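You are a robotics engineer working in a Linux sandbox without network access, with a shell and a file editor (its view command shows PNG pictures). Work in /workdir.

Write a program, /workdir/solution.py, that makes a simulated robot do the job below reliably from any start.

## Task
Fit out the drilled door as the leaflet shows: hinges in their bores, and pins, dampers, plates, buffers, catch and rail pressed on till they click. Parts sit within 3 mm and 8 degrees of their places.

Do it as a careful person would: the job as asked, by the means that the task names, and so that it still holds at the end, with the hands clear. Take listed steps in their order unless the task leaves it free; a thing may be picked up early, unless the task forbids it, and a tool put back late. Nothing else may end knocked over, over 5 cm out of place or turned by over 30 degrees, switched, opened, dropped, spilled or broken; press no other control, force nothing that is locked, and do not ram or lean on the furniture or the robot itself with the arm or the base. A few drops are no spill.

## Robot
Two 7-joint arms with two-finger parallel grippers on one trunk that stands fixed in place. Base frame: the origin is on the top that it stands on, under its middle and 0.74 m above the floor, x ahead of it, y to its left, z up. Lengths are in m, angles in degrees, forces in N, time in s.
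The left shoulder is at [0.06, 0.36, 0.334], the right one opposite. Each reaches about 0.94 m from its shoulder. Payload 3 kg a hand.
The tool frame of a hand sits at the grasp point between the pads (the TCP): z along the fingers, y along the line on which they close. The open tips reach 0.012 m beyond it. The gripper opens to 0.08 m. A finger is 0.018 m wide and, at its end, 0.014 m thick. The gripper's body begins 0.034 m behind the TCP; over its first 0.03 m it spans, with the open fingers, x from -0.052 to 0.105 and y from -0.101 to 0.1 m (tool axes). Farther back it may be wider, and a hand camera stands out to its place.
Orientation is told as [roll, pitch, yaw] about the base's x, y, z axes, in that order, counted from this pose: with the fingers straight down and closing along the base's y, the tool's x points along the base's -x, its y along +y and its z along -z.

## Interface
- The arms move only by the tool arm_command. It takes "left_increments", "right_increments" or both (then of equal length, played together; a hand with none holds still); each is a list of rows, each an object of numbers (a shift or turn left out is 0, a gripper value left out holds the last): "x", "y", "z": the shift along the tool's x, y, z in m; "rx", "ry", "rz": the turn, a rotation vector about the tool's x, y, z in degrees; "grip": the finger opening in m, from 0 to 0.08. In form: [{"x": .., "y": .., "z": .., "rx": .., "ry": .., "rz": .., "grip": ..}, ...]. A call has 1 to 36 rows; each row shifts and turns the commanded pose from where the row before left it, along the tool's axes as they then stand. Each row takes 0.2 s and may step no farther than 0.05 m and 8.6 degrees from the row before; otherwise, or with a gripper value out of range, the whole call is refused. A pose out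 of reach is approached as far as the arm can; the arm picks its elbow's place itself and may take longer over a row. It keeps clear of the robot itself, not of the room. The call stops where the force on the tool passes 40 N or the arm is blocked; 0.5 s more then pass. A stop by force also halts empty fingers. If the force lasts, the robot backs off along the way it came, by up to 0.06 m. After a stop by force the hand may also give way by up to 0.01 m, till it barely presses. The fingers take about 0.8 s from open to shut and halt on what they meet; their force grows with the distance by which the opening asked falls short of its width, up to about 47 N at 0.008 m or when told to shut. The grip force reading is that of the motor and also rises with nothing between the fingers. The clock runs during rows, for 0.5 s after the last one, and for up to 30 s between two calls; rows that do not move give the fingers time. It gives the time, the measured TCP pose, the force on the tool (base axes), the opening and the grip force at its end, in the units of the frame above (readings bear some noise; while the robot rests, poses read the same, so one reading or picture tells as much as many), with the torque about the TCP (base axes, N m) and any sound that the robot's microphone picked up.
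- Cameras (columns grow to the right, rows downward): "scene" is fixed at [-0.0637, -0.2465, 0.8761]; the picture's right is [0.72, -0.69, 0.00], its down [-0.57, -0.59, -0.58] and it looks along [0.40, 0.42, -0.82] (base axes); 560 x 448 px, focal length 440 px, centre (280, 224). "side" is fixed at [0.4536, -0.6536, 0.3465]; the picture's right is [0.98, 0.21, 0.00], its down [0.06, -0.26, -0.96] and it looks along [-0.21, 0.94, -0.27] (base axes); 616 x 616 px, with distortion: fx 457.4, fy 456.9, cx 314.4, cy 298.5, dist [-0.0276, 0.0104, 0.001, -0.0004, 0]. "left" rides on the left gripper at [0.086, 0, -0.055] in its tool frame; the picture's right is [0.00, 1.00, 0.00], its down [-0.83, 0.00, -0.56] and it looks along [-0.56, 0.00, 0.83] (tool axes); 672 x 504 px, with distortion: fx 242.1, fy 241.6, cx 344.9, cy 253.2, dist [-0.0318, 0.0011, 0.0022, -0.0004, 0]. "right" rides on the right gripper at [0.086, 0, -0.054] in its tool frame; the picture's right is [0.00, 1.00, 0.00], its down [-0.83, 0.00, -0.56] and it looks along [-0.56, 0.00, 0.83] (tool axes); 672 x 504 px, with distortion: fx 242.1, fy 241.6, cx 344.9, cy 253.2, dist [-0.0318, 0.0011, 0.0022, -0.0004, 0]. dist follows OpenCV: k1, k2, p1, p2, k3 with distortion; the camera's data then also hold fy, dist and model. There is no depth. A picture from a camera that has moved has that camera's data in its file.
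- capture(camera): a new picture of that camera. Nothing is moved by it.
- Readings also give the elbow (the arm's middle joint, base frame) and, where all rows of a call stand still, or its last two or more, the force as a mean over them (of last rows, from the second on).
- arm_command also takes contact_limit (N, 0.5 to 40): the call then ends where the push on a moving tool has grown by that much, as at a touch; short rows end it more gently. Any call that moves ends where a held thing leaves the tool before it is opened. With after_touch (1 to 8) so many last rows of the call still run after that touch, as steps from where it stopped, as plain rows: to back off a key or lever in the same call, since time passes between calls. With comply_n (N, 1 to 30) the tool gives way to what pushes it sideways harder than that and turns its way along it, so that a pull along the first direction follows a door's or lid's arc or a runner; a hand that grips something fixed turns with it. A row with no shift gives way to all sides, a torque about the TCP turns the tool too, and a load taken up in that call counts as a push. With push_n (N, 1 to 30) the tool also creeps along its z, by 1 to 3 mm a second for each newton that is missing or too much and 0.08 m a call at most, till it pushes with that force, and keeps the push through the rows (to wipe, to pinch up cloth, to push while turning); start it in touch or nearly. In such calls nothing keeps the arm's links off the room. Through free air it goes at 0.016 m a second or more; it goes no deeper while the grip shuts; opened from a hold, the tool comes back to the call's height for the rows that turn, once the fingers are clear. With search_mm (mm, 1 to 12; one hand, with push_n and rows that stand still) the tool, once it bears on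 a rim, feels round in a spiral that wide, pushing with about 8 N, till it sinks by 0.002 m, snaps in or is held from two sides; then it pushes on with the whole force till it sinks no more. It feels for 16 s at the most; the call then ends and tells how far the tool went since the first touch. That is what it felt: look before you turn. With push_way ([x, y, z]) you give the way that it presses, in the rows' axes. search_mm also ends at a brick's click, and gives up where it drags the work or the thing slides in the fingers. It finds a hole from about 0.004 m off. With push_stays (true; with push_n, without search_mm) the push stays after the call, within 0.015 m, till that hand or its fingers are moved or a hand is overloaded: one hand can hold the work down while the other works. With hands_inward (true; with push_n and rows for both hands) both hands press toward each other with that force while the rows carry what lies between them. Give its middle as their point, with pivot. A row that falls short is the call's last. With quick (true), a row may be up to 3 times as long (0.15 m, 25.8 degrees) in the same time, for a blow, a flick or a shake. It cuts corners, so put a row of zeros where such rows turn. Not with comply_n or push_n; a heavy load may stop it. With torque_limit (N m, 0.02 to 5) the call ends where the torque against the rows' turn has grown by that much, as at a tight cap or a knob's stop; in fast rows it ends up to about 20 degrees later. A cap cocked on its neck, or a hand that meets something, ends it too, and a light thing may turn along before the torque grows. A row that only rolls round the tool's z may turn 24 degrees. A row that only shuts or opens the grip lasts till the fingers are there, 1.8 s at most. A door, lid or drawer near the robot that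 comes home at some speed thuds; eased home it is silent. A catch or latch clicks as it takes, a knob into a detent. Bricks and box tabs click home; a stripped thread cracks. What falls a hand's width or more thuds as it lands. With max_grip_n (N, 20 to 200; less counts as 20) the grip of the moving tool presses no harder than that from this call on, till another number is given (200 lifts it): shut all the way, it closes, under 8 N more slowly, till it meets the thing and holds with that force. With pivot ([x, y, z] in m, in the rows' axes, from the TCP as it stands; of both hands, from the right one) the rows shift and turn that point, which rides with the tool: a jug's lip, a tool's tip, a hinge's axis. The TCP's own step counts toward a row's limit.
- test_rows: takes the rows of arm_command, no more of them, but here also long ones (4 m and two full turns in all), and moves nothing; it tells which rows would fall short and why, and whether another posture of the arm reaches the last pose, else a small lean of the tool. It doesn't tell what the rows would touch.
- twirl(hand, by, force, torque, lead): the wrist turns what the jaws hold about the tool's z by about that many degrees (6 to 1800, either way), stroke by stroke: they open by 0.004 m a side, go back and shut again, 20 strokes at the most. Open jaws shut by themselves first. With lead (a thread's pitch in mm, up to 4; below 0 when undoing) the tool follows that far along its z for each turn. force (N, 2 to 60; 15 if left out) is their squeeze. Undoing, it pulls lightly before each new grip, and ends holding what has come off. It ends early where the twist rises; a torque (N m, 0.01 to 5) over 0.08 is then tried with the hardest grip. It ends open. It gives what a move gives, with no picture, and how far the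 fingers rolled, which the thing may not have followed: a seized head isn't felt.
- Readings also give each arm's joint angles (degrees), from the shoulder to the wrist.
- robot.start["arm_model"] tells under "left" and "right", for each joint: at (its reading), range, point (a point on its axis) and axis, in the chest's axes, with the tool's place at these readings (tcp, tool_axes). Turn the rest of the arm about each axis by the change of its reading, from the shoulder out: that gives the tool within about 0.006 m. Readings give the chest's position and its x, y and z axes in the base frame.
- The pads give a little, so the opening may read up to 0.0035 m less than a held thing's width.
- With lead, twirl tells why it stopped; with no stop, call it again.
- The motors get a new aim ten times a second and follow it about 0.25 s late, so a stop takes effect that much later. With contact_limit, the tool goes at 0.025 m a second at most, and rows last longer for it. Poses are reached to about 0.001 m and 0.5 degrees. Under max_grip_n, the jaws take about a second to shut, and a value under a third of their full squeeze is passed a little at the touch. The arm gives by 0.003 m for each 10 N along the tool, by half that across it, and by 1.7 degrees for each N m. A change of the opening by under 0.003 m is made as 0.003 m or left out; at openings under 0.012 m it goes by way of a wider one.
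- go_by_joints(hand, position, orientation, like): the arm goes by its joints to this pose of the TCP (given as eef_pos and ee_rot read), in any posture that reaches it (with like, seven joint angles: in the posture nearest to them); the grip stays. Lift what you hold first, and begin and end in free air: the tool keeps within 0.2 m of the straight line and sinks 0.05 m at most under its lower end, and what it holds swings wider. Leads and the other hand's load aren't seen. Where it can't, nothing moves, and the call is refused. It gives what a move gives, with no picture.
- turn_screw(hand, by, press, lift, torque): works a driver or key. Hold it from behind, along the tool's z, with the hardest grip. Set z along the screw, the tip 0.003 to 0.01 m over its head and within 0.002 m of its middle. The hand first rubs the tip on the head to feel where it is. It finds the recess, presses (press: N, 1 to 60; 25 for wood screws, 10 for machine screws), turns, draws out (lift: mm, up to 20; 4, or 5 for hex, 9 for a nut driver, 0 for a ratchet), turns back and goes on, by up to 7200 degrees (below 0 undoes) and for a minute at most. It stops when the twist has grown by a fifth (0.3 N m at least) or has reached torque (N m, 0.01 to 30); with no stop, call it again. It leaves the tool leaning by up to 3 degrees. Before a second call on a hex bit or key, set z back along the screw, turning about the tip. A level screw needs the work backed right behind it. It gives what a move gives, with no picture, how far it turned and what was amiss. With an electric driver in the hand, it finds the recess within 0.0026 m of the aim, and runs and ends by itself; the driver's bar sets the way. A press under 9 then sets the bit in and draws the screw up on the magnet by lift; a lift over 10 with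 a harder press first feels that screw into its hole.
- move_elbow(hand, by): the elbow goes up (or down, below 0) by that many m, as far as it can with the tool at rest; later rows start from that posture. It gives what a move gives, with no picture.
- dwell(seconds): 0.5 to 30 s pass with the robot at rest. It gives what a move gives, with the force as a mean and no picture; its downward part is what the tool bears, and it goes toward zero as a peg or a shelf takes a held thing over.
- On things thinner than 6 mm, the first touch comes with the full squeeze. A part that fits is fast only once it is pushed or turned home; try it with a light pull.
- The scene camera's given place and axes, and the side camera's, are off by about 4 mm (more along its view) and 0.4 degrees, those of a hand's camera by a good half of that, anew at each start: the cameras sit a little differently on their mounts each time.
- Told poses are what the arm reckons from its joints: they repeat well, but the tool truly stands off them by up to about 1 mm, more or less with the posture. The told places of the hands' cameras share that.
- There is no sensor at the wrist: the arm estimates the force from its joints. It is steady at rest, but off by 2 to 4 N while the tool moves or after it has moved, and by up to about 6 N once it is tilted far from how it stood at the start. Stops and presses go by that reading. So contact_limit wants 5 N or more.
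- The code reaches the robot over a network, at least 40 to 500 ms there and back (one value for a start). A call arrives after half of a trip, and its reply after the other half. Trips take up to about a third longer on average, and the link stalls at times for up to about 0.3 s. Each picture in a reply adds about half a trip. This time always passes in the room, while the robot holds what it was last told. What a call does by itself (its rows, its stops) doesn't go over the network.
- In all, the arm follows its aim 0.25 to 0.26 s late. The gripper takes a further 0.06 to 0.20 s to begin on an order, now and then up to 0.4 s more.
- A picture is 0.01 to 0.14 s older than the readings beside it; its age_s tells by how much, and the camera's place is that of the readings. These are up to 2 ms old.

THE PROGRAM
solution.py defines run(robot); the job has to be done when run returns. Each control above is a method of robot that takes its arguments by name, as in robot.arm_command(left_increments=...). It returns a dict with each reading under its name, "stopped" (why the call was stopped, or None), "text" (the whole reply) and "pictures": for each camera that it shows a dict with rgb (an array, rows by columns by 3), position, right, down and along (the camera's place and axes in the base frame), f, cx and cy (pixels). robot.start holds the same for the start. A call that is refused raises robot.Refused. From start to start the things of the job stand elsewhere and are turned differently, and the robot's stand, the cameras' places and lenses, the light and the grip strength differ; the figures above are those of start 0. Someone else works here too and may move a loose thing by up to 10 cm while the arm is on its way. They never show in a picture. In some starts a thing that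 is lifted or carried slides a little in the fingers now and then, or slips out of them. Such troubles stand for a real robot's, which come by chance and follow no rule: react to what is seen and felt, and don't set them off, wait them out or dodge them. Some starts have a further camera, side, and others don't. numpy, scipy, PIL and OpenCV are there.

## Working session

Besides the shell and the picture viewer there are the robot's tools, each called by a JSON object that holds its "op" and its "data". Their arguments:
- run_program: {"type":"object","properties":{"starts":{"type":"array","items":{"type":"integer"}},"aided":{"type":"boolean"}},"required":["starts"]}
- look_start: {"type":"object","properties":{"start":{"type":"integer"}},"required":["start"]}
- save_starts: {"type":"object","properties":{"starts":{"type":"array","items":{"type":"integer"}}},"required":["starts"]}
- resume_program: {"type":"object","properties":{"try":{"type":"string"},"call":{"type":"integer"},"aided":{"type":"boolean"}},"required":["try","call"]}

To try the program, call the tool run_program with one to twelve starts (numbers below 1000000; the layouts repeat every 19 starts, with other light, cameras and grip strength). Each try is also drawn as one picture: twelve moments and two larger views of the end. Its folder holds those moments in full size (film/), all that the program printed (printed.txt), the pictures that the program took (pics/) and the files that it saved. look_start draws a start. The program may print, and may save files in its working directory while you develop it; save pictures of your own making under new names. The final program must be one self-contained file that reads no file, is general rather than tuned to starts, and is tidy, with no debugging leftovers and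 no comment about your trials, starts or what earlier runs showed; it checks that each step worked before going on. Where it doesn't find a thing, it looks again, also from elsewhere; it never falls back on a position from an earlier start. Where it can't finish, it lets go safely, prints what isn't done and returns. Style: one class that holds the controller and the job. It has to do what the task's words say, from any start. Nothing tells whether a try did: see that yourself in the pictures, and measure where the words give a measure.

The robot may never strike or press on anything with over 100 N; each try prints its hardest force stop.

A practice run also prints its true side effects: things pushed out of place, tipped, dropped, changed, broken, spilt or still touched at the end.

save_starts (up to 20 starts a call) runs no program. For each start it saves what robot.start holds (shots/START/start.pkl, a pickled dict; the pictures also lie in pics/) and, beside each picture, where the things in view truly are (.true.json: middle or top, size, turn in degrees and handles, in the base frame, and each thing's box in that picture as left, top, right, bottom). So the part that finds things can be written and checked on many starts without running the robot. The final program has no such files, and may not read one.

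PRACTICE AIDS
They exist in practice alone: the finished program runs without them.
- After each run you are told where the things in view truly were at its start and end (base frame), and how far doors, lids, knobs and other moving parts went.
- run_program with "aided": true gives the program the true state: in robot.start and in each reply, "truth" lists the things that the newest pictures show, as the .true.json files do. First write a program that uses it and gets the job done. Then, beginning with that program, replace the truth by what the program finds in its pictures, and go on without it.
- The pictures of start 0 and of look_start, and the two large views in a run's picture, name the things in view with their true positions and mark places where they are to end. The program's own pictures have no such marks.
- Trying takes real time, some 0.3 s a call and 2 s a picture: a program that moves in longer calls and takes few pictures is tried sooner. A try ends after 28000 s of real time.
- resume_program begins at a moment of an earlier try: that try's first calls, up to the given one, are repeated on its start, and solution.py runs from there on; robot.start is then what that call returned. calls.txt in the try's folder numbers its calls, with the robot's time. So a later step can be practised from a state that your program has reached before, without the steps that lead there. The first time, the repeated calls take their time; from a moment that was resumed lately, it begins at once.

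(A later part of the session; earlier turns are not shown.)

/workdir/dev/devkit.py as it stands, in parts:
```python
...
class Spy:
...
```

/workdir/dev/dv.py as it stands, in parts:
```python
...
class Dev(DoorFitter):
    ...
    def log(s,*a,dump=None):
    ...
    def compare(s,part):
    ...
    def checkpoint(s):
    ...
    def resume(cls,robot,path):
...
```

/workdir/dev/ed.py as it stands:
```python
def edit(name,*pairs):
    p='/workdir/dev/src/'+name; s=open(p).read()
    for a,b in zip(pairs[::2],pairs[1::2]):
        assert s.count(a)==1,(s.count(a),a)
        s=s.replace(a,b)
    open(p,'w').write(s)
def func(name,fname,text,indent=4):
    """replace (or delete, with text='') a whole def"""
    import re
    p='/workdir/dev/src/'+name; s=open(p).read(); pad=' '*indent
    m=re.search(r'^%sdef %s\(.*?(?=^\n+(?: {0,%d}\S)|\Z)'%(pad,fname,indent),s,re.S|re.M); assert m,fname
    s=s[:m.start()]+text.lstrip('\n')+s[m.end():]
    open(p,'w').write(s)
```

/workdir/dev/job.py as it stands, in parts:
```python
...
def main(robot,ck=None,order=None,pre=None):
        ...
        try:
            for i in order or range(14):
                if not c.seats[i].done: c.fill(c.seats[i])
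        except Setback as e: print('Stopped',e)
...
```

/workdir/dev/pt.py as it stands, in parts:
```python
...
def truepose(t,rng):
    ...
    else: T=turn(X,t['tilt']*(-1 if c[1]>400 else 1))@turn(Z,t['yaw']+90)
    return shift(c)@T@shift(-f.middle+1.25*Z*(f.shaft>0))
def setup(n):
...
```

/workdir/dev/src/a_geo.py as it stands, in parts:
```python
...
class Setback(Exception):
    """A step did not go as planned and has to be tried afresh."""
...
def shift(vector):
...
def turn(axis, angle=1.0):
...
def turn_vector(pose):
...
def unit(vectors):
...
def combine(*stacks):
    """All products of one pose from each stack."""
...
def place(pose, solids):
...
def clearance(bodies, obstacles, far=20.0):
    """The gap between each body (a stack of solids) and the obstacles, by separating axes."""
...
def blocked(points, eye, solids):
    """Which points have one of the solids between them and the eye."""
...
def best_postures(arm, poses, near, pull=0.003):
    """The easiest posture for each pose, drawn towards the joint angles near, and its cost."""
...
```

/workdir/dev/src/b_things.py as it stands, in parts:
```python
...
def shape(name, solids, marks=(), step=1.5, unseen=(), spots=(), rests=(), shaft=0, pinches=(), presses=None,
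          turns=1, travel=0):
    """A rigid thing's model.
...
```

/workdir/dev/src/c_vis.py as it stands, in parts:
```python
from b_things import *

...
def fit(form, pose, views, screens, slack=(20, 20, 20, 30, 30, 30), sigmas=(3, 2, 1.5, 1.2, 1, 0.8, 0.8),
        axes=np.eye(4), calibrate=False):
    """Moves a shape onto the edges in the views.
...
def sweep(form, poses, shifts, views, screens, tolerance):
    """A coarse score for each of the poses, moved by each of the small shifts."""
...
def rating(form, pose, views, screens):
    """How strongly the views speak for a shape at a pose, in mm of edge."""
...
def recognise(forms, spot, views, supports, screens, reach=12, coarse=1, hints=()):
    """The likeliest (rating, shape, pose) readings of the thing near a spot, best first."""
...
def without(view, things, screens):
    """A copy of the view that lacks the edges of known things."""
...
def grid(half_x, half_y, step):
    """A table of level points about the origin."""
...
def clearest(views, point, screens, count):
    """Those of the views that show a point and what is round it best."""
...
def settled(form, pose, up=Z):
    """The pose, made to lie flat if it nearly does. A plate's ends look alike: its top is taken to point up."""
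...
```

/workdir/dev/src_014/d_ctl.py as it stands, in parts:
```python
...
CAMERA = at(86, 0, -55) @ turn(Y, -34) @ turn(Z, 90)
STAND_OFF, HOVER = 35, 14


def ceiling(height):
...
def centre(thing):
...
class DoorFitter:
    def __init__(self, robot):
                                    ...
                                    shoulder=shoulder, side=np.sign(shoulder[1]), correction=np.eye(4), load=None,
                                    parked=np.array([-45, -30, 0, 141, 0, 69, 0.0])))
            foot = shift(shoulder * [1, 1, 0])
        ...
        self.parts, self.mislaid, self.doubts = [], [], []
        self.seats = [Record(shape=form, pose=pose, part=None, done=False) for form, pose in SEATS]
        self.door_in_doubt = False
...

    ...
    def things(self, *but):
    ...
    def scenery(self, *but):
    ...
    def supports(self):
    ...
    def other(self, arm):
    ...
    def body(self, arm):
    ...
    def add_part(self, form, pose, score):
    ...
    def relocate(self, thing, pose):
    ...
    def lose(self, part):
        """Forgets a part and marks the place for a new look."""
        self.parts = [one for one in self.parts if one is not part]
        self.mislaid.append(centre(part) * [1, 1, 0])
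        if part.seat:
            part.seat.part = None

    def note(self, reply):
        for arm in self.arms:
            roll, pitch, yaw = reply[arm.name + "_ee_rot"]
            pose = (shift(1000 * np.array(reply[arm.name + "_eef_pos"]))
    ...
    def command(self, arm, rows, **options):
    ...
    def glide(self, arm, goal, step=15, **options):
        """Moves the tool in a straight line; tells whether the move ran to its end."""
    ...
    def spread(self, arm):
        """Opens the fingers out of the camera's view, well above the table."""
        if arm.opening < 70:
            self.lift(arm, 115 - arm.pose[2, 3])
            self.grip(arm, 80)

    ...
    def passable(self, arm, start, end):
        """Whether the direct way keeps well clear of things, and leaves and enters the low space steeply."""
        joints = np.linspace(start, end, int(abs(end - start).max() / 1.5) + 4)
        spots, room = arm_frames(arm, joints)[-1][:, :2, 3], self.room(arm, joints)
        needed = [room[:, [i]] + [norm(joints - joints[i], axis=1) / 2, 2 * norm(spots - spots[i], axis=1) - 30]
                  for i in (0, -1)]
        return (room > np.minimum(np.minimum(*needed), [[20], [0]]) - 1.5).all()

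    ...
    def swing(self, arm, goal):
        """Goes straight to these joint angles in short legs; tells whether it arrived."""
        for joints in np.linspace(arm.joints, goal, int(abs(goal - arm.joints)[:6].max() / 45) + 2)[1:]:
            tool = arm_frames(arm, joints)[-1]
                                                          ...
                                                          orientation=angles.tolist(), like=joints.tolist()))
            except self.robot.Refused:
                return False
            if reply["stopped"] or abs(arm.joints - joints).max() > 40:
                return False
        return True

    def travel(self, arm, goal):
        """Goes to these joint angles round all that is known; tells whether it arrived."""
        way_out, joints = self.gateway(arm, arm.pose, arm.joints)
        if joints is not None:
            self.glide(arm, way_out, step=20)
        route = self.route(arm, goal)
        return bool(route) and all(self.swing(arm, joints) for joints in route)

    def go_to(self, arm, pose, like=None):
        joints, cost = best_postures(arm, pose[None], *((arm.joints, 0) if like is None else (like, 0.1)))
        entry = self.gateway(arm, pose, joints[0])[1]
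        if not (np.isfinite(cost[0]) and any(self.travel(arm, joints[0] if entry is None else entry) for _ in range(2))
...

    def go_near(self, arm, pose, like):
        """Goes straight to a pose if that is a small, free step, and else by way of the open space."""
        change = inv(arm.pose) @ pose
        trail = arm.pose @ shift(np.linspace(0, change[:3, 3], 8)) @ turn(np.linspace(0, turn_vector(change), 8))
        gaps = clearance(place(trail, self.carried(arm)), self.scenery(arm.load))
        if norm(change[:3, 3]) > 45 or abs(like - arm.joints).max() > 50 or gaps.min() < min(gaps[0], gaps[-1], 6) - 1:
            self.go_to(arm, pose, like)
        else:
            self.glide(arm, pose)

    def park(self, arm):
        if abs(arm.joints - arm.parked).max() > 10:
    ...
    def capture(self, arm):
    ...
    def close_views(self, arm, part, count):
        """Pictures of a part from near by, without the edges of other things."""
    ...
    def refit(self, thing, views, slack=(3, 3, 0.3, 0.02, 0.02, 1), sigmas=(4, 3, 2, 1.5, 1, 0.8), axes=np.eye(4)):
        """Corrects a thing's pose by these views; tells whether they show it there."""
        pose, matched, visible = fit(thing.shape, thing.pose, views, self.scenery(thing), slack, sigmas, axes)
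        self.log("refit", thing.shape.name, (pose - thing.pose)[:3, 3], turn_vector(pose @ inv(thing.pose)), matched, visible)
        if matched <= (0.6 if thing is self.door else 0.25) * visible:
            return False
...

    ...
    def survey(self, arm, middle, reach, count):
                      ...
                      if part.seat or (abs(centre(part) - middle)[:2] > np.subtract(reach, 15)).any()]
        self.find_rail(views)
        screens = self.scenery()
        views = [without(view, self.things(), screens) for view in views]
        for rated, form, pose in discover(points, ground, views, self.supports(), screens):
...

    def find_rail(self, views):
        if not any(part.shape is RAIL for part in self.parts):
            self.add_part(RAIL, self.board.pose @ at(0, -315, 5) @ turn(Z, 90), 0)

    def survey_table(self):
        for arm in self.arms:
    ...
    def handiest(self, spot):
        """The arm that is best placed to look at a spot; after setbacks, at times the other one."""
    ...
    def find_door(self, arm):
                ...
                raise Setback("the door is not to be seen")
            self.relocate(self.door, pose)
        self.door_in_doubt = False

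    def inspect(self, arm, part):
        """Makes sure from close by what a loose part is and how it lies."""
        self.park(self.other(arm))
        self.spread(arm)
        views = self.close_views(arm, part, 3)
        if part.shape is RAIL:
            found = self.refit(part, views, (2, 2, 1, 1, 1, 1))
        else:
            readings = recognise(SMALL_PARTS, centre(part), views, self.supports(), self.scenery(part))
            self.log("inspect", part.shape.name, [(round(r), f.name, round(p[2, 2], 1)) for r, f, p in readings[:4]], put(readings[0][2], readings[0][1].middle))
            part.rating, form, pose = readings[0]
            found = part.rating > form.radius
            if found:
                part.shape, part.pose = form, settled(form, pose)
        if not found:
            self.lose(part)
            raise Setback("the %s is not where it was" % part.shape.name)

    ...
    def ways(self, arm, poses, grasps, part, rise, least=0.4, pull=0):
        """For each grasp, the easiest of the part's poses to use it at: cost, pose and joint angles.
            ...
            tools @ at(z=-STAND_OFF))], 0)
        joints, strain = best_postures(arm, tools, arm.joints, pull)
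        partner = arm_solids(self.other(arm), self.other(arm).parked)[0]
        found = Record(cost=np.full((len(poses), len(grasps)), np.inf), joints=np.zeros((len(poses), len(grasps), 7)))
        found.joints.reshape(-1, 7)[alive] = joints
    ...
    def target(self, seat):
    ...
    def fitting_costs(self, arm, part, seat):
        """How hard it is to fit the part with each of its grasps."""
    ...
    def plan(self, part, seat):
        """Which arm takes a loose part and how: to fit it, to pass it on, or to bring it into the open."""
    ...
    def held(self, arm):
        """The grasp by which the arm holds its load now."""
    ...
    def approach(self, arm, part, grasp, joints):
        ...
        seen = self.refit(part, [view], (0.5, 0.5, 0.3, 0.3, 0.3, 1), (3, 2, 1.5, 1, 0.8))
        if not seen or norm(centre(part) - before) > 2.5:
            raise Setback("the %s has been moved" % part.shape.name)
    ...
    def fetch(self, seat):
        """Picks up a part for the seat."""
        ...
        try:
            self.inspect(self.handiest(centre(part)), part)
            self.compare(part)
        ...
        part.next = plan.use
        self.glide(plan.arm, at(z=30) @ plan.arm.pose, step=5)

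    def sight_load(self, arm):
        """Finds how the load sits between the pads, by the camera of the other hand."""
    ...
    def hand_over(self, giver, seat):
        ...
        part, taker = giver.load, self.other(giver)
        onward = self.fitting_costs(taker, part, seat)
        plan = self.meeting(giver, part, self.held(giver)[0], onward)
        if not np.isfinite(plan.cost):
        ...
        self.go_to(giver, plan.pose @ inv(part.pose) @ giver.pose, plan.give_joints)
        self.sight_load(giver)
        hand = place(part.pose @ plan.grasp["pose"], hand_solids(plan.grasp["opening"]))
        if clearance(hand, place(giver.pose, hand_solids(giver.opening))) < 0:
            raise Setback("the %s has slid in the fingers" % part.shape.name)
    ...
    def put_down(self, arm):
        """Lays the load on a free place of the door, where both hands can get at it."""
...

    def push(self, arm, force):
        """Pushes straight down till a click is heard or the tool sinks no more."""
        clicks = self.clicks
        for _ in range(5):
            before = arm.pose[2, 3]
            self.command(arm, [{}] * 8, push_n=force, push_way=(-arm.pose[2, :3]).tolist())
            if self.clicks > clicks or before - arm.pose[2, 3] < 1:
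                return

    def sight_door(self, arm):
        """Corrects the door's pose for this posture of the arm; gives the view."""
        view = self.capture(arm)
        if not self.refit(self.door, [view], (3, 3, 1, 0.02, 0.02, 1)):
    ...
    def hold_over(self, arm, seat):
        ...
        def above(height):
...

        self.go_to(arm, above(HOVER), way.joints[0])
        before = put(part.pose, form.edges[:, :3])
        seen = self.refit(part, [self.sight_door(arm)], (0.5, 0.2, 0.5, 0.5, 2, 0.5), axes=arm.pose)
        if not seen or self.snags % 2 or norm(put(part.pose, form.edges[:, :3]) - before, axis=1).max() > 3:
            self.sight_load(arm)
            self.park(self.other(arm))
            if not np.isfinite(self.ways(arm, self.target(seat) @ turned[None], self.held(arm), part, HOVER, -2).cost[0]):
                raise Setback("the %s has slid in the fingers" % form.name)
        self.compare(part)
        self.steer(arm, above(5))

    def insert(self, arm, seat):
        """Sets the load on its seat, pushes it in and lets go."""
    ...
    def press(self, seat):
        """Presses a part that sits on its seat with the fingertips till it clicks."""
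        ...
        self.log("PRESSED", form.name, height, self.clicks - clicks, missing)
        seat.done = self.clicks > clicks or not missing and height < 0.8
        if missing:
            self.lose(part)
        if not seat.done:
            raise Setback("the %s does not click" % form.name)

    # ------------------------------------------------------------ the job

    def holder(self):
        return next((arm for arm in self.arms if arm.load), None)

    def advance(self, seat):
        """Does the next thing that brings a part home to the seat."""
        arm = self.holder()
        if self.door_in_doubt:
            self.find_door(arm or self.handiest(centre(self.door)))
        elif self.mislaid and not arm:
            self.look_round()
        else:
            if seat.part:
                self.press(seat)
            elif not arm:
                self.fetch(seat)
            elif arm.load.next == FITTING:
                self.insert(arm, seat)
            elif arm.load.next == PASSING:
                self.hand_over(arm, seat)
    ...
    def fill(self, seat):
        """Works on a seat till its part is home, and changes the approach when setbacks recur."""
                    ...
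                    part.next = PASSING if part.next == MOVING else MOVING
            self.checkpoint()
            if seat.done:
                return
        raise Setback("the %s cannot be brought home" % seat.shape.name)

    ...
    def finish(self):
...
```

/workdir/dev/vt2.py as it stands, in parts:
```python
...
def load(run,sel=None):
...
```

```bash
cd /workdir/dev; python3 - <<'E'
from ed import *
D='d_ctl.py'
edit(D,'''                                    parked=np.array([-45, -30, 0, 141, 0, 69, 0.0])))''',
'''                                    parked=np.array([-45, -30, 0, 141, 0, 69, 0.0]), refused=[], balks=0))''',
'''        self.mislaid.append(centre(part) * [1, 1, 0])
        if part.seat:
            part.seat.part = None
''','''        self.mislaid.append(centre(part) * [1, 1, 0])
        self.unseat(part)

    def unseat(self, part):
        if part.seat:
            part.seat.part, part.seat.done, part.seat = None, False, None
''',
'''        if arm.opening < 70:
''','''        if arm.opening < 70 and not arm.load:
''',
'''        joints = np.linspace(start, end, int(abs(end - start).max() / 1.5) + 4)
''','''        joints = np.linspace(start, end, int(abs(end - start).max() / 1.5) + 4)
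        if any(abs(joints[3:] - refused).max(1).min() < min(8, abs(start - refused).max()) for refused in arm.refused):
            return False
''',
'''[:6].max() / 45) + 2)[1:]:''','''[:6].max() / 55) + 2)[1:]:''',
'''            except self.robot.Refused:
                return False
''','''            except self.robot.Refused:
                arm.refused = arm.refused[-5:] + [joints]
                return False
''')
func(D,'gateway','''
    def gateway(self, arm, pose, like, rise=0):
        """Where a free, straight way up from a tool pose leaves the low space, and the joint angles there."""
        carried = self.carried(arm)
        if not rise and not 0 < -clearance(place(pose, carried), self.unknown) < 150:
            return pose, None
        slants = np.vstack([Z, unit(Z / 10 - pose[:3, 2]), (turn(Z, np.arange(0, 360, 45)) @ turn(Y, 20))[:, :3, 2],
                            unit(Z + self.random.uniform(-1, 1, (60, 3)) * [1, 1, 0])])
        spins = self.random.normal(0, 14, slants.shape) * (np.arange(len(slants)) >= 10)[:, None]
        depth = -clearance(place(pose @ turn(spins), carried), self.unknown)
        moves = slants * (np.clip(depth, rise, 160)[:, None] + 4) / np.maximum(slants[:, 2:], 0.55)
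        trails = shift(np.linspace(0, moves, 9, axis=1)) @ pose @ turn(np.linspace(0, spins, 9, axis=1))
        gaps = clearance(place(trails, carried), [*self.scenery(arm.load), *self.body(self.other(arm))])
        joints, cost = best_postures(arm, trails[:, -1], like, pull=0.03)
        cost += (3 * np.exp(-gaps[:, 1:].min(1) / 4) + 3 * np.exp(-gaps[:, -1] / 8) + 5 * (1 - slants[:, 2])
                 + norm(spins, axis=1) / 12 + spins.any(1))
        return trails[cost.argmin(), -1], joints[cost.argmin()] if np.isfinite(cost.min()) else None
''')
func(D,'travel','''
    def travel(self, arm, goal):
        """Goes to these joint angles round all that is known; tells whether it arrived."""
        way_out, joints = self.gateway(arm, arm.pose, arm.joints, rise=50 * (arm.balks == 3))
        if joints is not None:
            self.glide(arm, way_out, step=20)
        route = self.route(arm, goal)
        arrived = bool(route) and all(self.swing(arm, joints) for joints in route)
        arm.balks = 0 if arrived else arm.balks % 3 + 1
        return arrived
''')
func(D,'go_to','''
    def go_above(self, arm, pose, like=None):
        """Goes to where the straight way down to a pose begins; tells whether any of that way is left."""
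        for _ in range(3):
            joints, cost = best_postures(arm, pose[None], *((arm.joints, 0) if like is None else (like, 0.1)))
            entry = self.gateway(arm, pose, joints[0])[1]
            if np.isfinite(cost[0]) and self.travel(arm, joints[0] if entry is None else entry):
                return entry is not None
        raise Setback("no free way for the %s arm" % arm.name)

    def go_to(self, arm, pose, like=None):
        if self.go_above(arm, pose, like) and not self.glide(arm, pose):
            raise Setback("the %s hand is stopped on its way" % arm.name)
''')
func(D,'go_near','''
    def go_near(self, arm, pose, like):
        """Goes straight to a pose if that is a short, free way, and else through the open space."""
        change = inv(arm.pose) @ pose
        trail = arm.pose @ shift(np.linspace(0, change[:3, 3], 12)) @ turn(np.linspace(0, turn_vector(change), 12))
        gaps = clearance(place(trail, self.carried(arm)), self.scenery(arm.load))
        if norm(change[:3, 3]) > 110 or abs(like - arm.joints).max() > 50 or gaps.min() < min(gaps[0], gaps[-1], 6) - 1:
            self.go_to(arm, pose, like)
        else:
            self.glide(arm, pose)
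''')
edit(D,'''tells whether they show it there."""''','''tells whether they agree that it is there."""''',
'''        if matched <= (0.6 if thing is self.door else 0.25) * visible:''','''        if matched < (0.45 if thing is self.door else 0.3) * (visible - 20):''',
'''        self.find_rail(views)
        screens = self.scenery()
''','''        if not any(part.shape is RAIL for part in self.parts):
            self.find_rail(views, points[8::16, 8::16][ground[8::16, 8::16]])
        screens = self.scenery()
''')
func(D,'find_rail','''
    def find_rail(self, views, spots):
        """Looks for the rail in its rack, and else lying about the spots."""
        rail = self.add_part(RAIL, self.board.pose @ at(0, -315, 5) @ turn(Z, 90), 0)
        if self.refit(rail, views, (1, 1, 0.5, 1, 1, 0.5)):
            return
        self.parts.pop()
        screens = self.scenery()
        views = [without(view, self.things(), screens) for view in views]
        readings = [reading for spot in spots if (best := clearest(views, spot, screens, 2))
                    for reading in recognise([RAIL], spot, best, self.supports(), screens, 32, coarse=4)]
        rated, _, pose = max(readings, key=lambda reading: reading[0], default=(0, RAIL, None))
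        if rated > RAIL.radius:
            self.add_part(RAIL, settled(RAIL, pose), rated)
''')
edit(D,'''            self.relocate(self.door, pose)
        self.door_in_doubt = False
''','''            self.relocate(self.door, pose)
        self.door_in_doubt = False
        for seat in self.seats:
            if seat.shape is HINGE and seat.part and not self.pinned(seat):
                self.check_hinge(seat.part, views)

    def pinned(self, cup):
        return any(seat.part and seat.shape is PIN and norm((seat.pose - cup.pose)[:3, 3]) < 40 for seat in self.seats)

    def check_hinge(self, part, views):
        """A hinge that has turned or risen in its bore counts as loose again."""
        poses = combine(part.pose, shift(np.outer([0, 5, 10], Z)), turn(Z, np.arange(-30, 31, 5)))
        scores = sweep(HINGE, poses, np.zeros((1, 3)), views, self.scenery(part), 2)
        pose = fit(HINGE, poses[scores.argmax()], views, self.scenery(part), (1, 1, 2, 3, 3, 5))[0]
        error = inv(part.pose) @ pose
        self.log("hinge off by", error[:3, 3], turn_vector(error))
        if error[2, 3] > 3 or abs(turn_vector(error)[2]) > 4:
            part.pose = pose
            self.unseat(part)
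''')
func(D,'inspect','''
    def examine(self, part):
        """What the thing at a part's place is and how it lies, seen from close by; None if there is nothing."""
        arm = self.handiest(centre(part))
        self.park(self.other(arm))
        self.spread(arm)
        views, form = self.close_views(arm, part, 3), part.shape
        readings = recognise(() if form is RAIL else SMALL_PARTS, centre(part), views, self.supports(),
                             self.scenery(part), hints=[(form, part.pose), (form, part.pose @ form.flip)])
        self.log("inspect", form.name, [(round(r), f.name, round(p[2, 2], 1)) for r, f, p in readings[:4]], put(readings[0][2], readings[0][1].middle))
        rated, form, pose = readings[0]
        if rated > 0.9 * form.radius:
            return rated, form, settled(form, pose, Z / 2 + part.pose[:3, 2] * (part.shape is form))

    def inspect(self, part):
        """Makes sure of a loose part before it is taken."""
        reading = self.examine(part)
        if not reading:
            self.lose(part)
            raise Setback("the %s is not where it was" % part.shape.name)
        part.rating, part.shape, part.pose = reading
''')
edit(D,'self.inspect(self.handiest(centre(part)), part)','self.inspect(part)',
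'''        joints, strain = best_postures(arm, tools, arm.joints, pull)
''','''        joints, strain = best_postures(arm, tools, arm.joints, pull)
        strain += blocked(tools[:, :3, 3] + 2 * Z, (tools @ at(z=-STAND_OFF / 2) @ CAMERA)[:, :3, 3], obstacles)
''',
'norm(centre(part) - before) > 2.5','norm(centre(part) - before) > 3.5',
'''        self.glide(plan.arm, at(z=30) @ plan.arm.pose, step=5)
''','''        self.glide(plan.arm, at(z=max(30, seat.shape.travel + 8)) @ plan.arm.pose, step=5)
''')
func(D,'sight_load','''
    def place_load(self, arm, views, leeway):
        """Finds how the load sits between the pads; tells whether the views show it there."""
        part, form, screens = arm.load, arm.load.shape, self.scenery(arm.load)
        pivot, angles = shift(centre(part)), np.arange(-24, 25, 6)
        poses = pivot @ turn(arm.pose[:3, 1], angles) @ inv(pivot) @ part.pose
        shifts = grid(9, 9, 1.5).reshape(-1, 3) @ arm.pose[:3, [0, 2, 1]].T
        scores = sweep(form, poses, shifts, views, screens, 1.5) - 0.15 * abs(angles)[:, None] - 0.5 * norm(shifts, axis=1)
        i, j = np.unravel_index(scores.argmax(), scores.shape)
        fits = [fit(form, pose, views, screens, leeway, axes=arm.pose)[0]
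                for pose in (part.pose, shift(shifts[j]) @ poses[i], part.pose @ form.flip)]
        ratings = np.array([rating(form, pose, views, screens) for pose in fits]) - [0, 4, 12 + 100 * (form is PLATE)]
        self.log("load", form.name, len(views), ratings, shifts[j], angles[i], (fits[ratings.argmax()] - part.pose)[:3, 3], turn_vector(fits[ratings.argmax()] @ inv(part.pose)))
        if ratings.max() > 0.6 * form.radius:
            part.pose = fits[ratings.argmax()]
        return ratings.max() > 0.6 * form.radius

    def sight_load(self, arm):
        """Finds the load by the camera of the hand that holds it."""
        view = without(self.capture(arm), self.things(arm.load), self.scenery())
        return self.place_load(arm, [view], (0.5, 0.2, 0.5, 0.5, 2, 0.5))

    def sight_load_across(self, arm):
        """Finds the load by the camera of the other hand."""
        viewer = self.other(arm)
        self.spread(viewer)
        if not self.place_load(arm, self.close_views(viewer, arm.load, 2), (2, 2, 2, 1.5, 2.5, 1.5)):
            raise Setback("the %s is not seen between the fingers" % arm.load.shape.name)
''')
edit(D,'''        self.sight_load(giver)
''','''        self.sight_load_across(giver)
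''','''        onward = self.fitting_costs(taker, part, seat)
''','''        self.sight_load(giver)
        onward = self.fitting_costs(taker, part, seat)
''')
func(D,'push','''
    def push(self, arm, force):
        """Pushes straight down, easing off what presses sideways, till a click is heard or the tool sinks no more."""
        clicks, idle, ease = self.clicks, arm.force, 0 * Z
        for attempt in range(6):
            before = arm.pose[2, 3]
            rows = [dict(zip("xyz", (ease @ arm.pose[:3, :3] / 2000).tolist()))] * 2 + [{}] * 6
            self.command(arm, rows, push_n=force, push_way=(-arm.pose[2, :3]).tolist())
            ease = SIDEWAYS_GIVE * (arm.force - idle) * [1, 1, 0]
            if self.clicks > clicks or before - arm.pose[2, 3] < 1 and (norm(ease) < 0.7 or attempt > 1):
                return
''')
edit(D,'STAND_OFF, HOVER = 35, 14\n','STAND_OFF, HOVER = 35, 14\nSIDEWAYS_GIVE = 0.15\n',
'''        self.go_to(arm, above(HOVER), way.joints[0])
        before = put(part.pose, form.edges[:, :3])
        seen = self.refit(part, [self.sight_door(arm)], (0.5, 0.2, 0.5, 0.5, 2, 0.5), axes=arm.pose)
        if not seen or self.snags % 2 or norm(put(part.pose, form.edges[:, :3]) - before, axis=1).max() > 3:
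            self.sight_load(arm)
            self.park(self.other(arm))
            if not np.isfinite(self.ways(arm, self.target(seat) @ turned[None], self.held(arm), part, HOVER, -2).cost[0]):
                raise Setback("the %s has slid in the fingers" % form.name)
        self.compare(part)
''','''        self.go_above(arm, above(HOVER), way.joints[0])
        if not self.sight_load(arm) or self.snags % 4 == 2:
            self.sight_load_across(arm)
            self.sight_load(arm)
            self.park(self.other(arm))
        if not np.isfinite(self.ways(arm, self.target(seat) @ turned[None], self.held(arm), part, HOVER, -2).cost[0]):
            raise Setback("the %s has slid in the fingers" % form.name)
        self.compare(part)
        self.go_near(arm, above(HOVER), way.joints[0])
        if not self.refit(part, [self.sight_door(arm)], (0.3, 0.1, 0.3, 0.3, 1, 0.3), (2, 1.5, 1, 0.8), arm.pose):
            self.sight_load(arm)
        self.compare(part)
''',
'''        seat.done = self.clicks > clicks or not missing and height < 0.8
        if missing:
            self.lose(part)
        if not seat.done:
            raise Setback("the %s does not click" % form.name)
''','''        seat.done = self.clicks > clicks
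        if missing:
            self.lose(part)
        elif not seat.done:
            self.review(seat, height)
        if not seat.done:
            raise Setback("the %s does not click" % form.name)

    def review(self, seat, height):
        """Looks at a part that does not click at this height; unless it sits as it should, it counts as loose again."""
        part, home = seat.part, self.target(seat)
        part.pose = at(z=max(height, 0)) @ home
        reading = self.examine(part)
        _, form, pose = reading or (0, part.shape, part.pose)
        error = inv(home) @ pose
        if form is PLATE and height < 3:
            pose = pose @ form.flip
        elif form is seat.shape and error[2, 2] > 0.9 and norm(error[:2, 3]) < 4:
            part.pose = home
            return
        part.shape, part.pose = form, pose
        self.unseat(part)
''',
'''            elif not arm:
                self.fetch(seat)
''','''            elif not arm:
                self.fetch(seat)
            elif arm.load.shape is not seat.shape:
                self.put_down(arm)
''',
'''            self.checkpoint()
            for seat in self.seats:
                self.fill(seat)
''','''            self.checkpoint()
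            self.fill_seats()
''')
func(D,'fill','''
    def fill_seats(self):
        """Works on the seats in their order, and changes the approach when setbacks recur."""
        while seat := next((seat for seat in self.seats if not seat.done), None):
            seat.steps += 1
            if seat.steps > 45 or self.snags > 15:
                raise Setback("the %s cannot be brought home" % seat.shape.name)
            try:
                self.advance(seat)
            except Setback as reason:
                self.snags += 1
                self.log("SETBACK", reason)
                if self.holder() and self.snags % 4 == 0:
                    part = self.holder().load
                    part.next = PASSING if part.next == MOVING else MOVING
            self.checkpoint()
''')
edit(D,'part=None, done=False) for form','part=None, done=False, steps=0) for form')
E
sed -i 's/^            for i in order or range(14):$/            if order: c.seats=[c.seats[i] for i in order]+[s for i,s in enumerate(c.seats) if i not in order and s.done]/; s/^                if not c.seats\[i\].done: c.fill(c.seats\[i\])$/            c.fill_seats()/' job.py; cat job.py; grep -n "except Setback as reason" -B3 -A4 src/d_ctl.py | head -30; python3 -c "import dv"; sed -i 's/shift(-f.middle+1.25\*Z\*(f.shaft>0))/shift(-f.middle)/' pt.py; time python3 pt.py 4 16 | cut -c1-150
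```

```text
from dv import *
import traceback
def main(robot,ck=None,order=None,pre=None):
    try:
        if not ck: return Dev(Spy(robot)).run()
        c=Dev.resume(Spy(robot),'/workdir/runs/'+ck); c.note(robot.start)
        if pre: pre(c)
        try:
            if order: c.seats=[c.seats[i] for i in order]+[s for i,s in enumerate(c.seats) if i not in order and s.done]
            c.fill_seats()
        except Setback as e: print('Stopped',e)
        c.finish()
    except Exception: traceback.print_exc(file=sys.stdout)
908-                raise Setback("the %s cannot be brought home" % seat.shape.name)
909-            try:
910-                self.advance(seat)
911:            except Setback as reason:
912-                self.snags += 1
913-                self.log("SETBACK", reason)
914-                if self.holder() and self.snags % 4 == 0:
915-                    part = self.holder().load
== 4
hinge   [430. 299.  44.] t  0  left F 1.7 tilt 15 w16.0         0s  lF2 lM18 rF2 rM19
hinge   [325. 295.  44.] t  0  right F 2.4 tilt 15 w16.0        0s  lF3 lM18 rF2 rM18
pin     [ 136. -248.    6.] t 90  left D 24.5 tilt 20 w0.0         4s  lD24 lD25 lD26 lD25 lD28 rD27 rD27 rD28 rD28 rD29
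pin     [ 241. -195.   24.] t  0  left F 4.6 tilt 0 w12.0          1s  lF5 lM18 rF7 rM20
pin     [ 258. -229.   15.] t 90  left M 21.3 tilt 7 w17.9         2s  lM21 rM23
pin     [ 320. -242.   15.] t 90  left M 22.8 tilt 2 w23.1         2s  lM23 rM23
damper  [440. 404.  20.] t  0  left F 2.9 tilt 15 w21.5         0s  lF3 lM18 rF6 rM20
damper  [362. 480.  11.] t  0  left F 3.4 tilt 0 w21.5          0s  lF3 lM18
plate   [250. 319.  21.] t  0  right F 5.1 tilt 30 w20.5        0s  lF6 lM20 rF5 rM20
plate   [319. 426.  21.] t  0  left F 4.2 tilt 0 w20.5          0s  lF4 lM19 rF9 rM23
buffer  [ 383. -299.   16.] t 90  right M 21.4 tilt 11 w18.8       2s  lM22 rM21
buffer  [ 273. -319.   16.] t 90  right M 22.9 tilt 3 w20.9        2s  rM23
catch   [ 218. -314.   20.] t  0  right F 8.4 tilt 15 w18.0        1s  rF8 rM22
rail    [ 310. -270.   39.] t  0  left F 2.3 tilt 15 w12.0         0s  lF2 lM18 rF4 rM19
== 16
hinge   [528. 485.  16.] t 92  left P 8.1 tilt 2 w16.0          0s  lM18 lP8
hinge   [325. 345.  44.] t  0  right F 2.9 tilt 15 w16.0        0s  lF3 lM19 rF3 rM19
pin     [ 195. -145.   24.] t  0  left F 5.3 tilt 0 w12.0          1s  lF5 lM18 rF7 rM20
pin     [ 332. -118.   15.] t 90  right M 21.6 tilt 5 w22.7        2s  lM22 rM22
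pin     [ 287. -145.   24.] t  0  left F 4.9 tilt 0 w12.0          1s  lF5 lM18 rF5 rM19
pin     [ 196. -184.   15.] t 90  left M 21.2 tilt 1 w21.9         2s  lM21 rM23
damper  [402. 337.  20.] t  0  left F 3.0 tilt 15 w21.5         0s  lF3 lM18 rF4 rM19
damper  [203. 464.  20.] t  0  left F 5.7 tilt 15 w21.5         0s  lF6 lM21
plate   [236. 340.  21.] t  0  left F 5.9 tilt 15 w21.5         0s  lF6 lM21 rM24
plate   [264. 449.  21.] t  0  left F 4.4 tilt 0 w21.5          0s  lF4 lM20 rF8 rM22
buffer  [ 210. -311.    7.] t 90  right M 25.2 tilt 44 w16.3       2s  lM32 rM25
buffer  [ 338. -280.   16.] t 90  right P 11.5 tilt 21 w4.5        2s  lM21 lP13 lP12 rM20 rP12 rP12
catch   [ 127. -249.   11.] t  0  left M 24.0 tilt 22 w18.9        4s  lM25 rM24 lM24 rM26
rail    [ 310. -220.   39.] t  0  left F 2.3 tilt 15 w12.0         0s  lF2 lM18 rF3 rM19
real	0m30.695s
user	0m29.930s
sys	0m0.868s
```

```bash
cd /workdir/dev; cat > build.py <<'E'
"""concatenate the source into one self-contained file: build.py OUT"""
import re,sys
out=[]
for name in ('a_geo','b_things','c_vis','d_ctl'):
    s=open(f'/workdir/dev/src/{name}.py').read()
    s=re.sub(r'^from \w+ import \*\n+','',s,flags=re.M)
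    s=re.sub(r'^ *self\.(log|compare|checkpoint)\(.*\)\n','',s,flags=re.M)
    out.append(s.strip('\n'))
s='\n\n\n'.join(out)+'\n'
compile(s,'solution.py','exec')
open(sys.argv[1],'w').write(s)
print(len(s.splitlines()),'lines; longest',max(map(len,s.splitlines())))
E
python3 build.py /tmp/sol.py; python3 -m pyflakes /tmp/sol.py 2>&1 | head -3
cat > job.py <<'E'
from dv import *
import traceback
def main(robot,ck=None,order=None,pre=None):
    try:
        if not ck:
            c=Dev(Spy(robot))
            if order: c.seats=[c.seats[i] for i in order]
            if pre: pre(c)
            return c.run()
        c=Dev.resume(Spy(robot),'/workdir/runs/'+ck); c.note(robot.start)
        if pre: pre(c)
        try:
            if order: c.seats=[c.seats[i] for i in order]+[s for i,s in enumerate(c.seats) if i not in order and s.done]
            c.fill_seats()
        except Setback as e: print('Stopped',e)
        c.finish()
    except Exception: traceback.print_exc(file=sys.stdout)
E
cat > /workdir/solution.py <<'E'
import sys; sys.path.insert(0,'/workdir/dev')
from job import main
def run(robot): main(robot,order=[12,13])
E
cat > ev.sh <<'E'
#!/bin/bash
# ev.sh RUN: event overview
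awk '/^#[0-9]/{n=$1;t=$2} /SETBACK|SEATED|PRESSED|pushed|searched|height|REFUSED|hinge off|plans/{print n,t,$0}' /workdir/runs/$1/log.txt | sed -e 's/  */ /g' -e 's/np.float64//g' -e 's/it found no way there.*like.://' -e "s/plans \([a-z]*\) .*/plan \1/" | awk '{if($3=="height"||$3=="pushed"||$3=="searched"||$3=="plan"){$1="";$2=""; printf "%s;",$0} else print $0}' | sed 's/  */ /g' | cut -c1-${W:-200}
E
chmod +x ev.sh
```

```text
1635 lines; longest 131
python3.13: No module named pyflakes
```

{"op": "run_program", "data": {"starts": [1,4], "aided": true}}

```text
start 1: the program ran to its end; ended at 438 s after 215 calls; force stops 0; side effects: none; picture: runs/016_start1/film.png
truly, at the start (base frame, m): cup hinge middle [0.406, 0.508, 0.044], turned 116.0 degrees; cup hinge middle [0.325, 0.445, 0.044], turned -90.0 degrees; hinge damper middle [0.309, 0.544, 0.02], turned 105.0 degrees; cross plate middle [0.236, 0.44, 0.021], turned -90.0 degrees; hinge damper middle [0.378, 0.643, 0.011], turned 23.0 degrees; cross plate middle [0.115, 0.614, 0.012], turned 144.0 degrees; locking pin middle [0.195, -0.045, 0.024], turned -90.0 degrees; locking pin middle [0.204, -0.079, 0.015], turned 32.0 degrees; locking pin middle [0.262, -0.087, 0.015], turned 22.0 degrees; locking pin middle [0.321, -0.009, 0.015], turned 60.0 degrees; door buffer middle [0.438, 0.003, 0.016], turned 154.0 degrees; door buffer middle [0.256, -0.156, 0.016], turned 67.0 degrees; catch button middle [0.101, -0.179, 0.009], turned 95.0 degrees; glove rail middle [0.31, -0.12, 0.04], turned 0.0 degrees; door leaflet middle [0.579, 0.187, 0.133], turned -92.0 degrees; green kit board middle [0.31, 0.195, 0.013], turned -90.0 degrees
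truly, at the end (base frame, m): cup hinge middle [0.406, 0.508, 0.044], turned 116.0 degrees; cup hinge middle [0.325, 0.445, 0.044], turned -90.0 degrees; hinge damper middle [0.309, 0.544, 0.02], turned 105.0 degrees; cross plate middle [0.236, 0.44, 0.021], turned -90.0 degrees; hinge damper middle [0.378, 0.643, 0.011], turned 23.0 degrees; cross plate middle [0.115, 0.614, 0.012], turned 144.0 degrees; locking pin middle [0.195, -0.045, 0.024], turned -90.0 degrees; locking pin middle [0.204, -0.079, 0.015], turned 32.0 degrees; locking pin middle [0.262, -0.087, 0.015], turned 22.0 degrees; locking pin middle [0.321, -0.009, 0.015], turned 60.0 degrees; door buffer middle [0.438, 0.003, 0.016], turned 154.0 degrees; door buffer middle [0.256, -0.155, 0.016], turned 66.0 degrees; catch button middle [0.202, 0.194, 0.026], turned -49.0 degrees; glove rail middle [0.265, 0.194, 0.042], turned -90.0 degrees; chopstick middle [0.176, -0.57, 0.002], turned -90.0 degrees; chopstick middle [0.16, -0.57, 0.002], turned -90.0 degrees
The door is fitted out.

start 4: the program ran to its end; ended at 376 s after 159 calls; force stops 0; side effects: none; picture: runs/016_start4/film.png
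truly, at the start (base frame, m): cup hinge middle [0.43, 0.299, 0.044], turned -81.0 degrees; cup hinge middle [0.325, 0.295, 0.044], turned -90.0 degrees; hinge damper middle [0.44, 0.404, 0.02], turned -15.0 degrees; cross plate middle [0.25, 0.319, 0.021], turned -18.0 degrees; hinge damper middle [0.362, 0.48, 0.011], turned -127.0 degrees; cross plate middle [0.319, 0.426, 0.021], turned 159.0 degrees; locking pin middle [0.136, -0.248, 0.006], turned 93.0 degrees; locking pin middle [0.241, -0.195, 0.024], turned -90.0 degrees; locking pin middle [0.258, -0.229, 0.015], turned -118.0 degrees; locking pin middle [0.32, -0.242, 0.015], turned 14.0 degrees; door buffer middle [0.383, -0.299, 0.016], turned -136.0 degrees; door buffer middle [0.273, -0.319, 0.016], turned -29.0 degrees; catch button middle [0.218, -0.314, 0.02], turned 174.0 degrees; glove rail middle [0.31, -0.27, 0.04], turned 0.0 degrees; door leaflet middle [0.583, 0.071, 0.133], turned -91.0 degrees; green kit board middle [0.31, 0.045, 0.013], turned -90.0 degrees
truly, at the end (base frame, m): cup hinge middle [0.43, 0.299, 0.044], turned -81.0 degrees; cup hinge middle [0.325, 0.295, 0.044], turned -90.0 degrees; hinge damper middle [0.44, 0.404, 0.02], turned -15.0 degrees; cross plate middle [0.25, 0.319, 0.021], turned -19.0 degrees; hinge damper middle [0.362, 0.48, 0.011], turned -127.0 degrees; cross plate middle [0.319, 0.426, 0.021], turned 159.0 degrees; locking pin middle [0.136, -0.248, 0.006], turned 93.0 degrees; locking pin middle [0.241, -0.195, 0.024], turned -90.0 degrees; locking pin middle [0.257, -0.228, 0.015], turned 153.0 degrees; locking pin middle [0.32, -0.241, 0.015], turned 101.0 degrees; door buffer middle [0.38, -0.298, 0.016], turned 150.0 degrees; door buffer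 middle [0.275, -0.317, 0.016], turned 52.0 degrees; catch button middle [0.202, 0.045, 0.026], turned 143.0 degrees; glove rail middle [0.265, 0.045, 0.042], turned -90.0 degrees; chopstick middle [0.176, -0.72, 0.002], turned -90.0 degrees; chopstick middle [0.16, -0.72, 0.002], turned -90.0 degrees
The door is fitted out.
```

```bash
cd /workdir; for R in 016_start1 016_start4; do echo == $R; dev/ev.sh $R; echo; grep -E "load|TRUTH|inspect " runs/$R/log.txt | sed 's/  */ /g' | cut -c1-170; done
```

```text
== 016_start1
 plan catch;#86 t216 #- go_by_joints REFUSED [122.087, 19.883, -28.151, 134.542, -37.385, 31.513, 77.0]}
#87 t217 #- go_by_joints REFUSED [88.776, 19.927, -7.73, 153.057, -1.622, -25.879, 5.0]}
#87 t217 #- go_by_joints REFUSED [56.038, 17.479, 24.939, 150.338, -4.441, -9.071, 11.0]}
#87 t217 SETBACK no free way for the left arm
 plan catch; plan catch; height 1.07 of 12; pushed -0.01 [-0.2 0.4] 1;#170 t362 SEATED catch True
 plan rail; height 10.56 of 11; searched 0.46 [-1. 1.2]; pushed -0.83 [-0.6 1.8] 1;#208 t431 SEATED rail True

 inspect catch [(70, 'catch', np.float64(-0.0)), (70, 'catch', np.float64(-0.0)), (20, 'catch', np.float64(-1.0)), (11, 'catch', np.float64(-0.0))] [ 101.9 -179. 9.2]
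 TRUTH catch [ 101. -179. 9.] yaw 95.0 tilt 90 mine-true [0.9 0. 0.2] my tilt 90 yaw -261
 inspect catch [(52, 'catch', np.float64(-0.0)), (52, 'catch', np.float64(-0.0)), (24, 'catch', np.float64(0.0)), (22, 'catch', np.float64(-1.0))] [ 101.8 -179.1 9.8]
 TRUTH catch [ 101. -179. 9.] yaw 95.0 tilt 90 mine-true [ 0.8 -0.1 0.8] my tilt 90 yaw -266
 inspect catch [(66, 'catch', np.float64(0.0)), (66, 'catch', np.float64(0.0)), (21, 'catch', np.float64(-0.0)), (11, 'catch', np.float64(-0.1))] [316.8 194.3 36.2]
 TRUTH catch [316. 194. 36.] yaw 45.0 tilt 90 mine-true [0.8 0.3 0.2] my tilt 90 yaw -154
 view 36 fill_seats/hand_over/sight_load
 load catch 1 [ 23.3 14.3 -24.3] [-2.1 2.1 -0. ] 18 [0.9 0.3 0.1] [-0.2 -0.2 -0.5]
 view 37 hand_over/sight_load_across/close_views
 view 38 hand_over/sight_load_across/close_views
 load catch 2 [53.6 49.7 -4.7] [-0.1 -0.6 -1.4] 0 [-0.5 -0.6 0.2] [0.4 0.5 0.3]
 view 40 fill_seats/insert/hold_over/sight_load
 load catch 1 [ 78.4 72.8 -28.4] [ 1.3 0.7 -0. ] 0 [ 0.2 -1. -1. ] [-0.1 0.9 0. ]
 TRUTH catch [203. 194. 100.] yaw -49.0 tilt 1 mine-true [ 0.3 -0.9 0.3] my tilt 1 yaw -240
 TRUTH catch [203. 195. 51.] yaw -49.0 tilt 1 mine-true [ 0.4 -1. 1.4] my tilt 0 yaw -240
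 TRUTH catch [202. 195. 26.] yaw -49.0 tilt 0 mine-true [ 0.8 -1.5 0.1] my tilt 0 yaw -90
 inspect rail [(129, 'rail', np.float64(1.0)), (-19, 'rail', np.float64(-1.0))] [ 310.4 -120. 40.4]
 TRUTH rail [ 310. -120. 40.] yaw 0.0 tilt 0 mine-true [0.4 0. 0.4] my tilt 1 yaw 0
 view 47 fill_seats/insert/hold_over/sight_load
 load rail 1 [ 73.5 69.5 -27.8] [0. 0. 0.] 0 [ 0. 0.5 -0.1] [ 0.1 0.1 -0.3]
 TRUTH rail [267. 193. 117.] yaw -90.0 tilt 3 mine-true [-0.9 0.4 0.2] my tilt 0 yaw -90
 TRUTH rail [267. 193. 66.] yaw -90.0 tilt 3 mine-true [-1.3 0.5 0.6] my tilt 0 yaw -90
 TRUTH rail [265. 194. 42.] yaw -90.0 tilt 0 mine-true [ 0.3 -0.5 -0.6] my tilt 0 yaw -90
== 016_start4
 plan catch; height 1.77 of 12; pushed 0.38 [-0.3 0.3] 1;#116 t298 SEATED catch True
 plan rail; height 9.84 of 11; searched -2.58 [-0.9 0.9]; pushed -4.27 [-0.6 0.5] 1;#154 t367 SEATED rail True

 inspect catch [(30, 'catch', np.float64(1.0)), (30, 'catch', np.float64(1.0)), (-7, 'catch', np.float64(-0.1)), (-13, 'catch', np.float64(-0.1))] [ 219.4 -315. 20.1]
 TRUTH catch [ 218. -314. 20.] yaw 174.0 tilt 0 mine-true [ 1.4 -1. 0.1] my tilt 0 yaw -90
 view 29 fill_seats/insert/hold_over/sight_load
 load catch 1 [ 74.9 71.7 -11.7] [0. 0. 0.] -6 [ 0.2 -0.5 -0.3] [ 0.3 -0.4 0. ]
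 TRUTH catch [202. 45. 101.] yaw 144.0 tilt 0 mine-true [-1. -1. 0.2] my tilt 1 yaw -120
 TRUTH catch [202. 46. 51.] yaw 144.0 tilt 0 mine-true [-0.7 -1.2 0.7] my tilt 0 yaw -120
 TRUTH catch [202. 45. 26.] yaw 143.0 tilt 0 mine-true [-0.2 -0.9 0.2] my tilt 0 yaw -90
 inspect rail [(138, 'rail', np.float64(1.0)), (-12, 'rail', np.float64(-1.0))] [ 309.7 -271.2 40.1]
 TRUTH rail [ 310. -270. 40.] yaw 0.0 tilt 0 mine-true [-0.3 -1.2 0.1] my tilt 1 yaw 0
 view 36 fill_seats/insert/hold_over/sight_load
 load rail 1 [94. 68.4 59.6] [0. 0. 0.] -18 [ 0. -1.9 -0.9] [-0.7 1.3 -0.4]
 TRUTH rail [247. 44. 117.] yaw -90.0 tilt 2 mine-true [-0.3 -0.6 -0.3] my tilt 2 yaw -90
 TRUTH rail [265. 44. 68.] yaw -90.0 tilt 4 mine-true [ 0.8 -0.6 -1.2] my tilt 0 yaw -90
 TRUTH rail [265. 45. 42.] yaw -90.0 tilt 0 mine-true [ 1.7 -0.2 -0.3] my tilt 0 yaw -90
```

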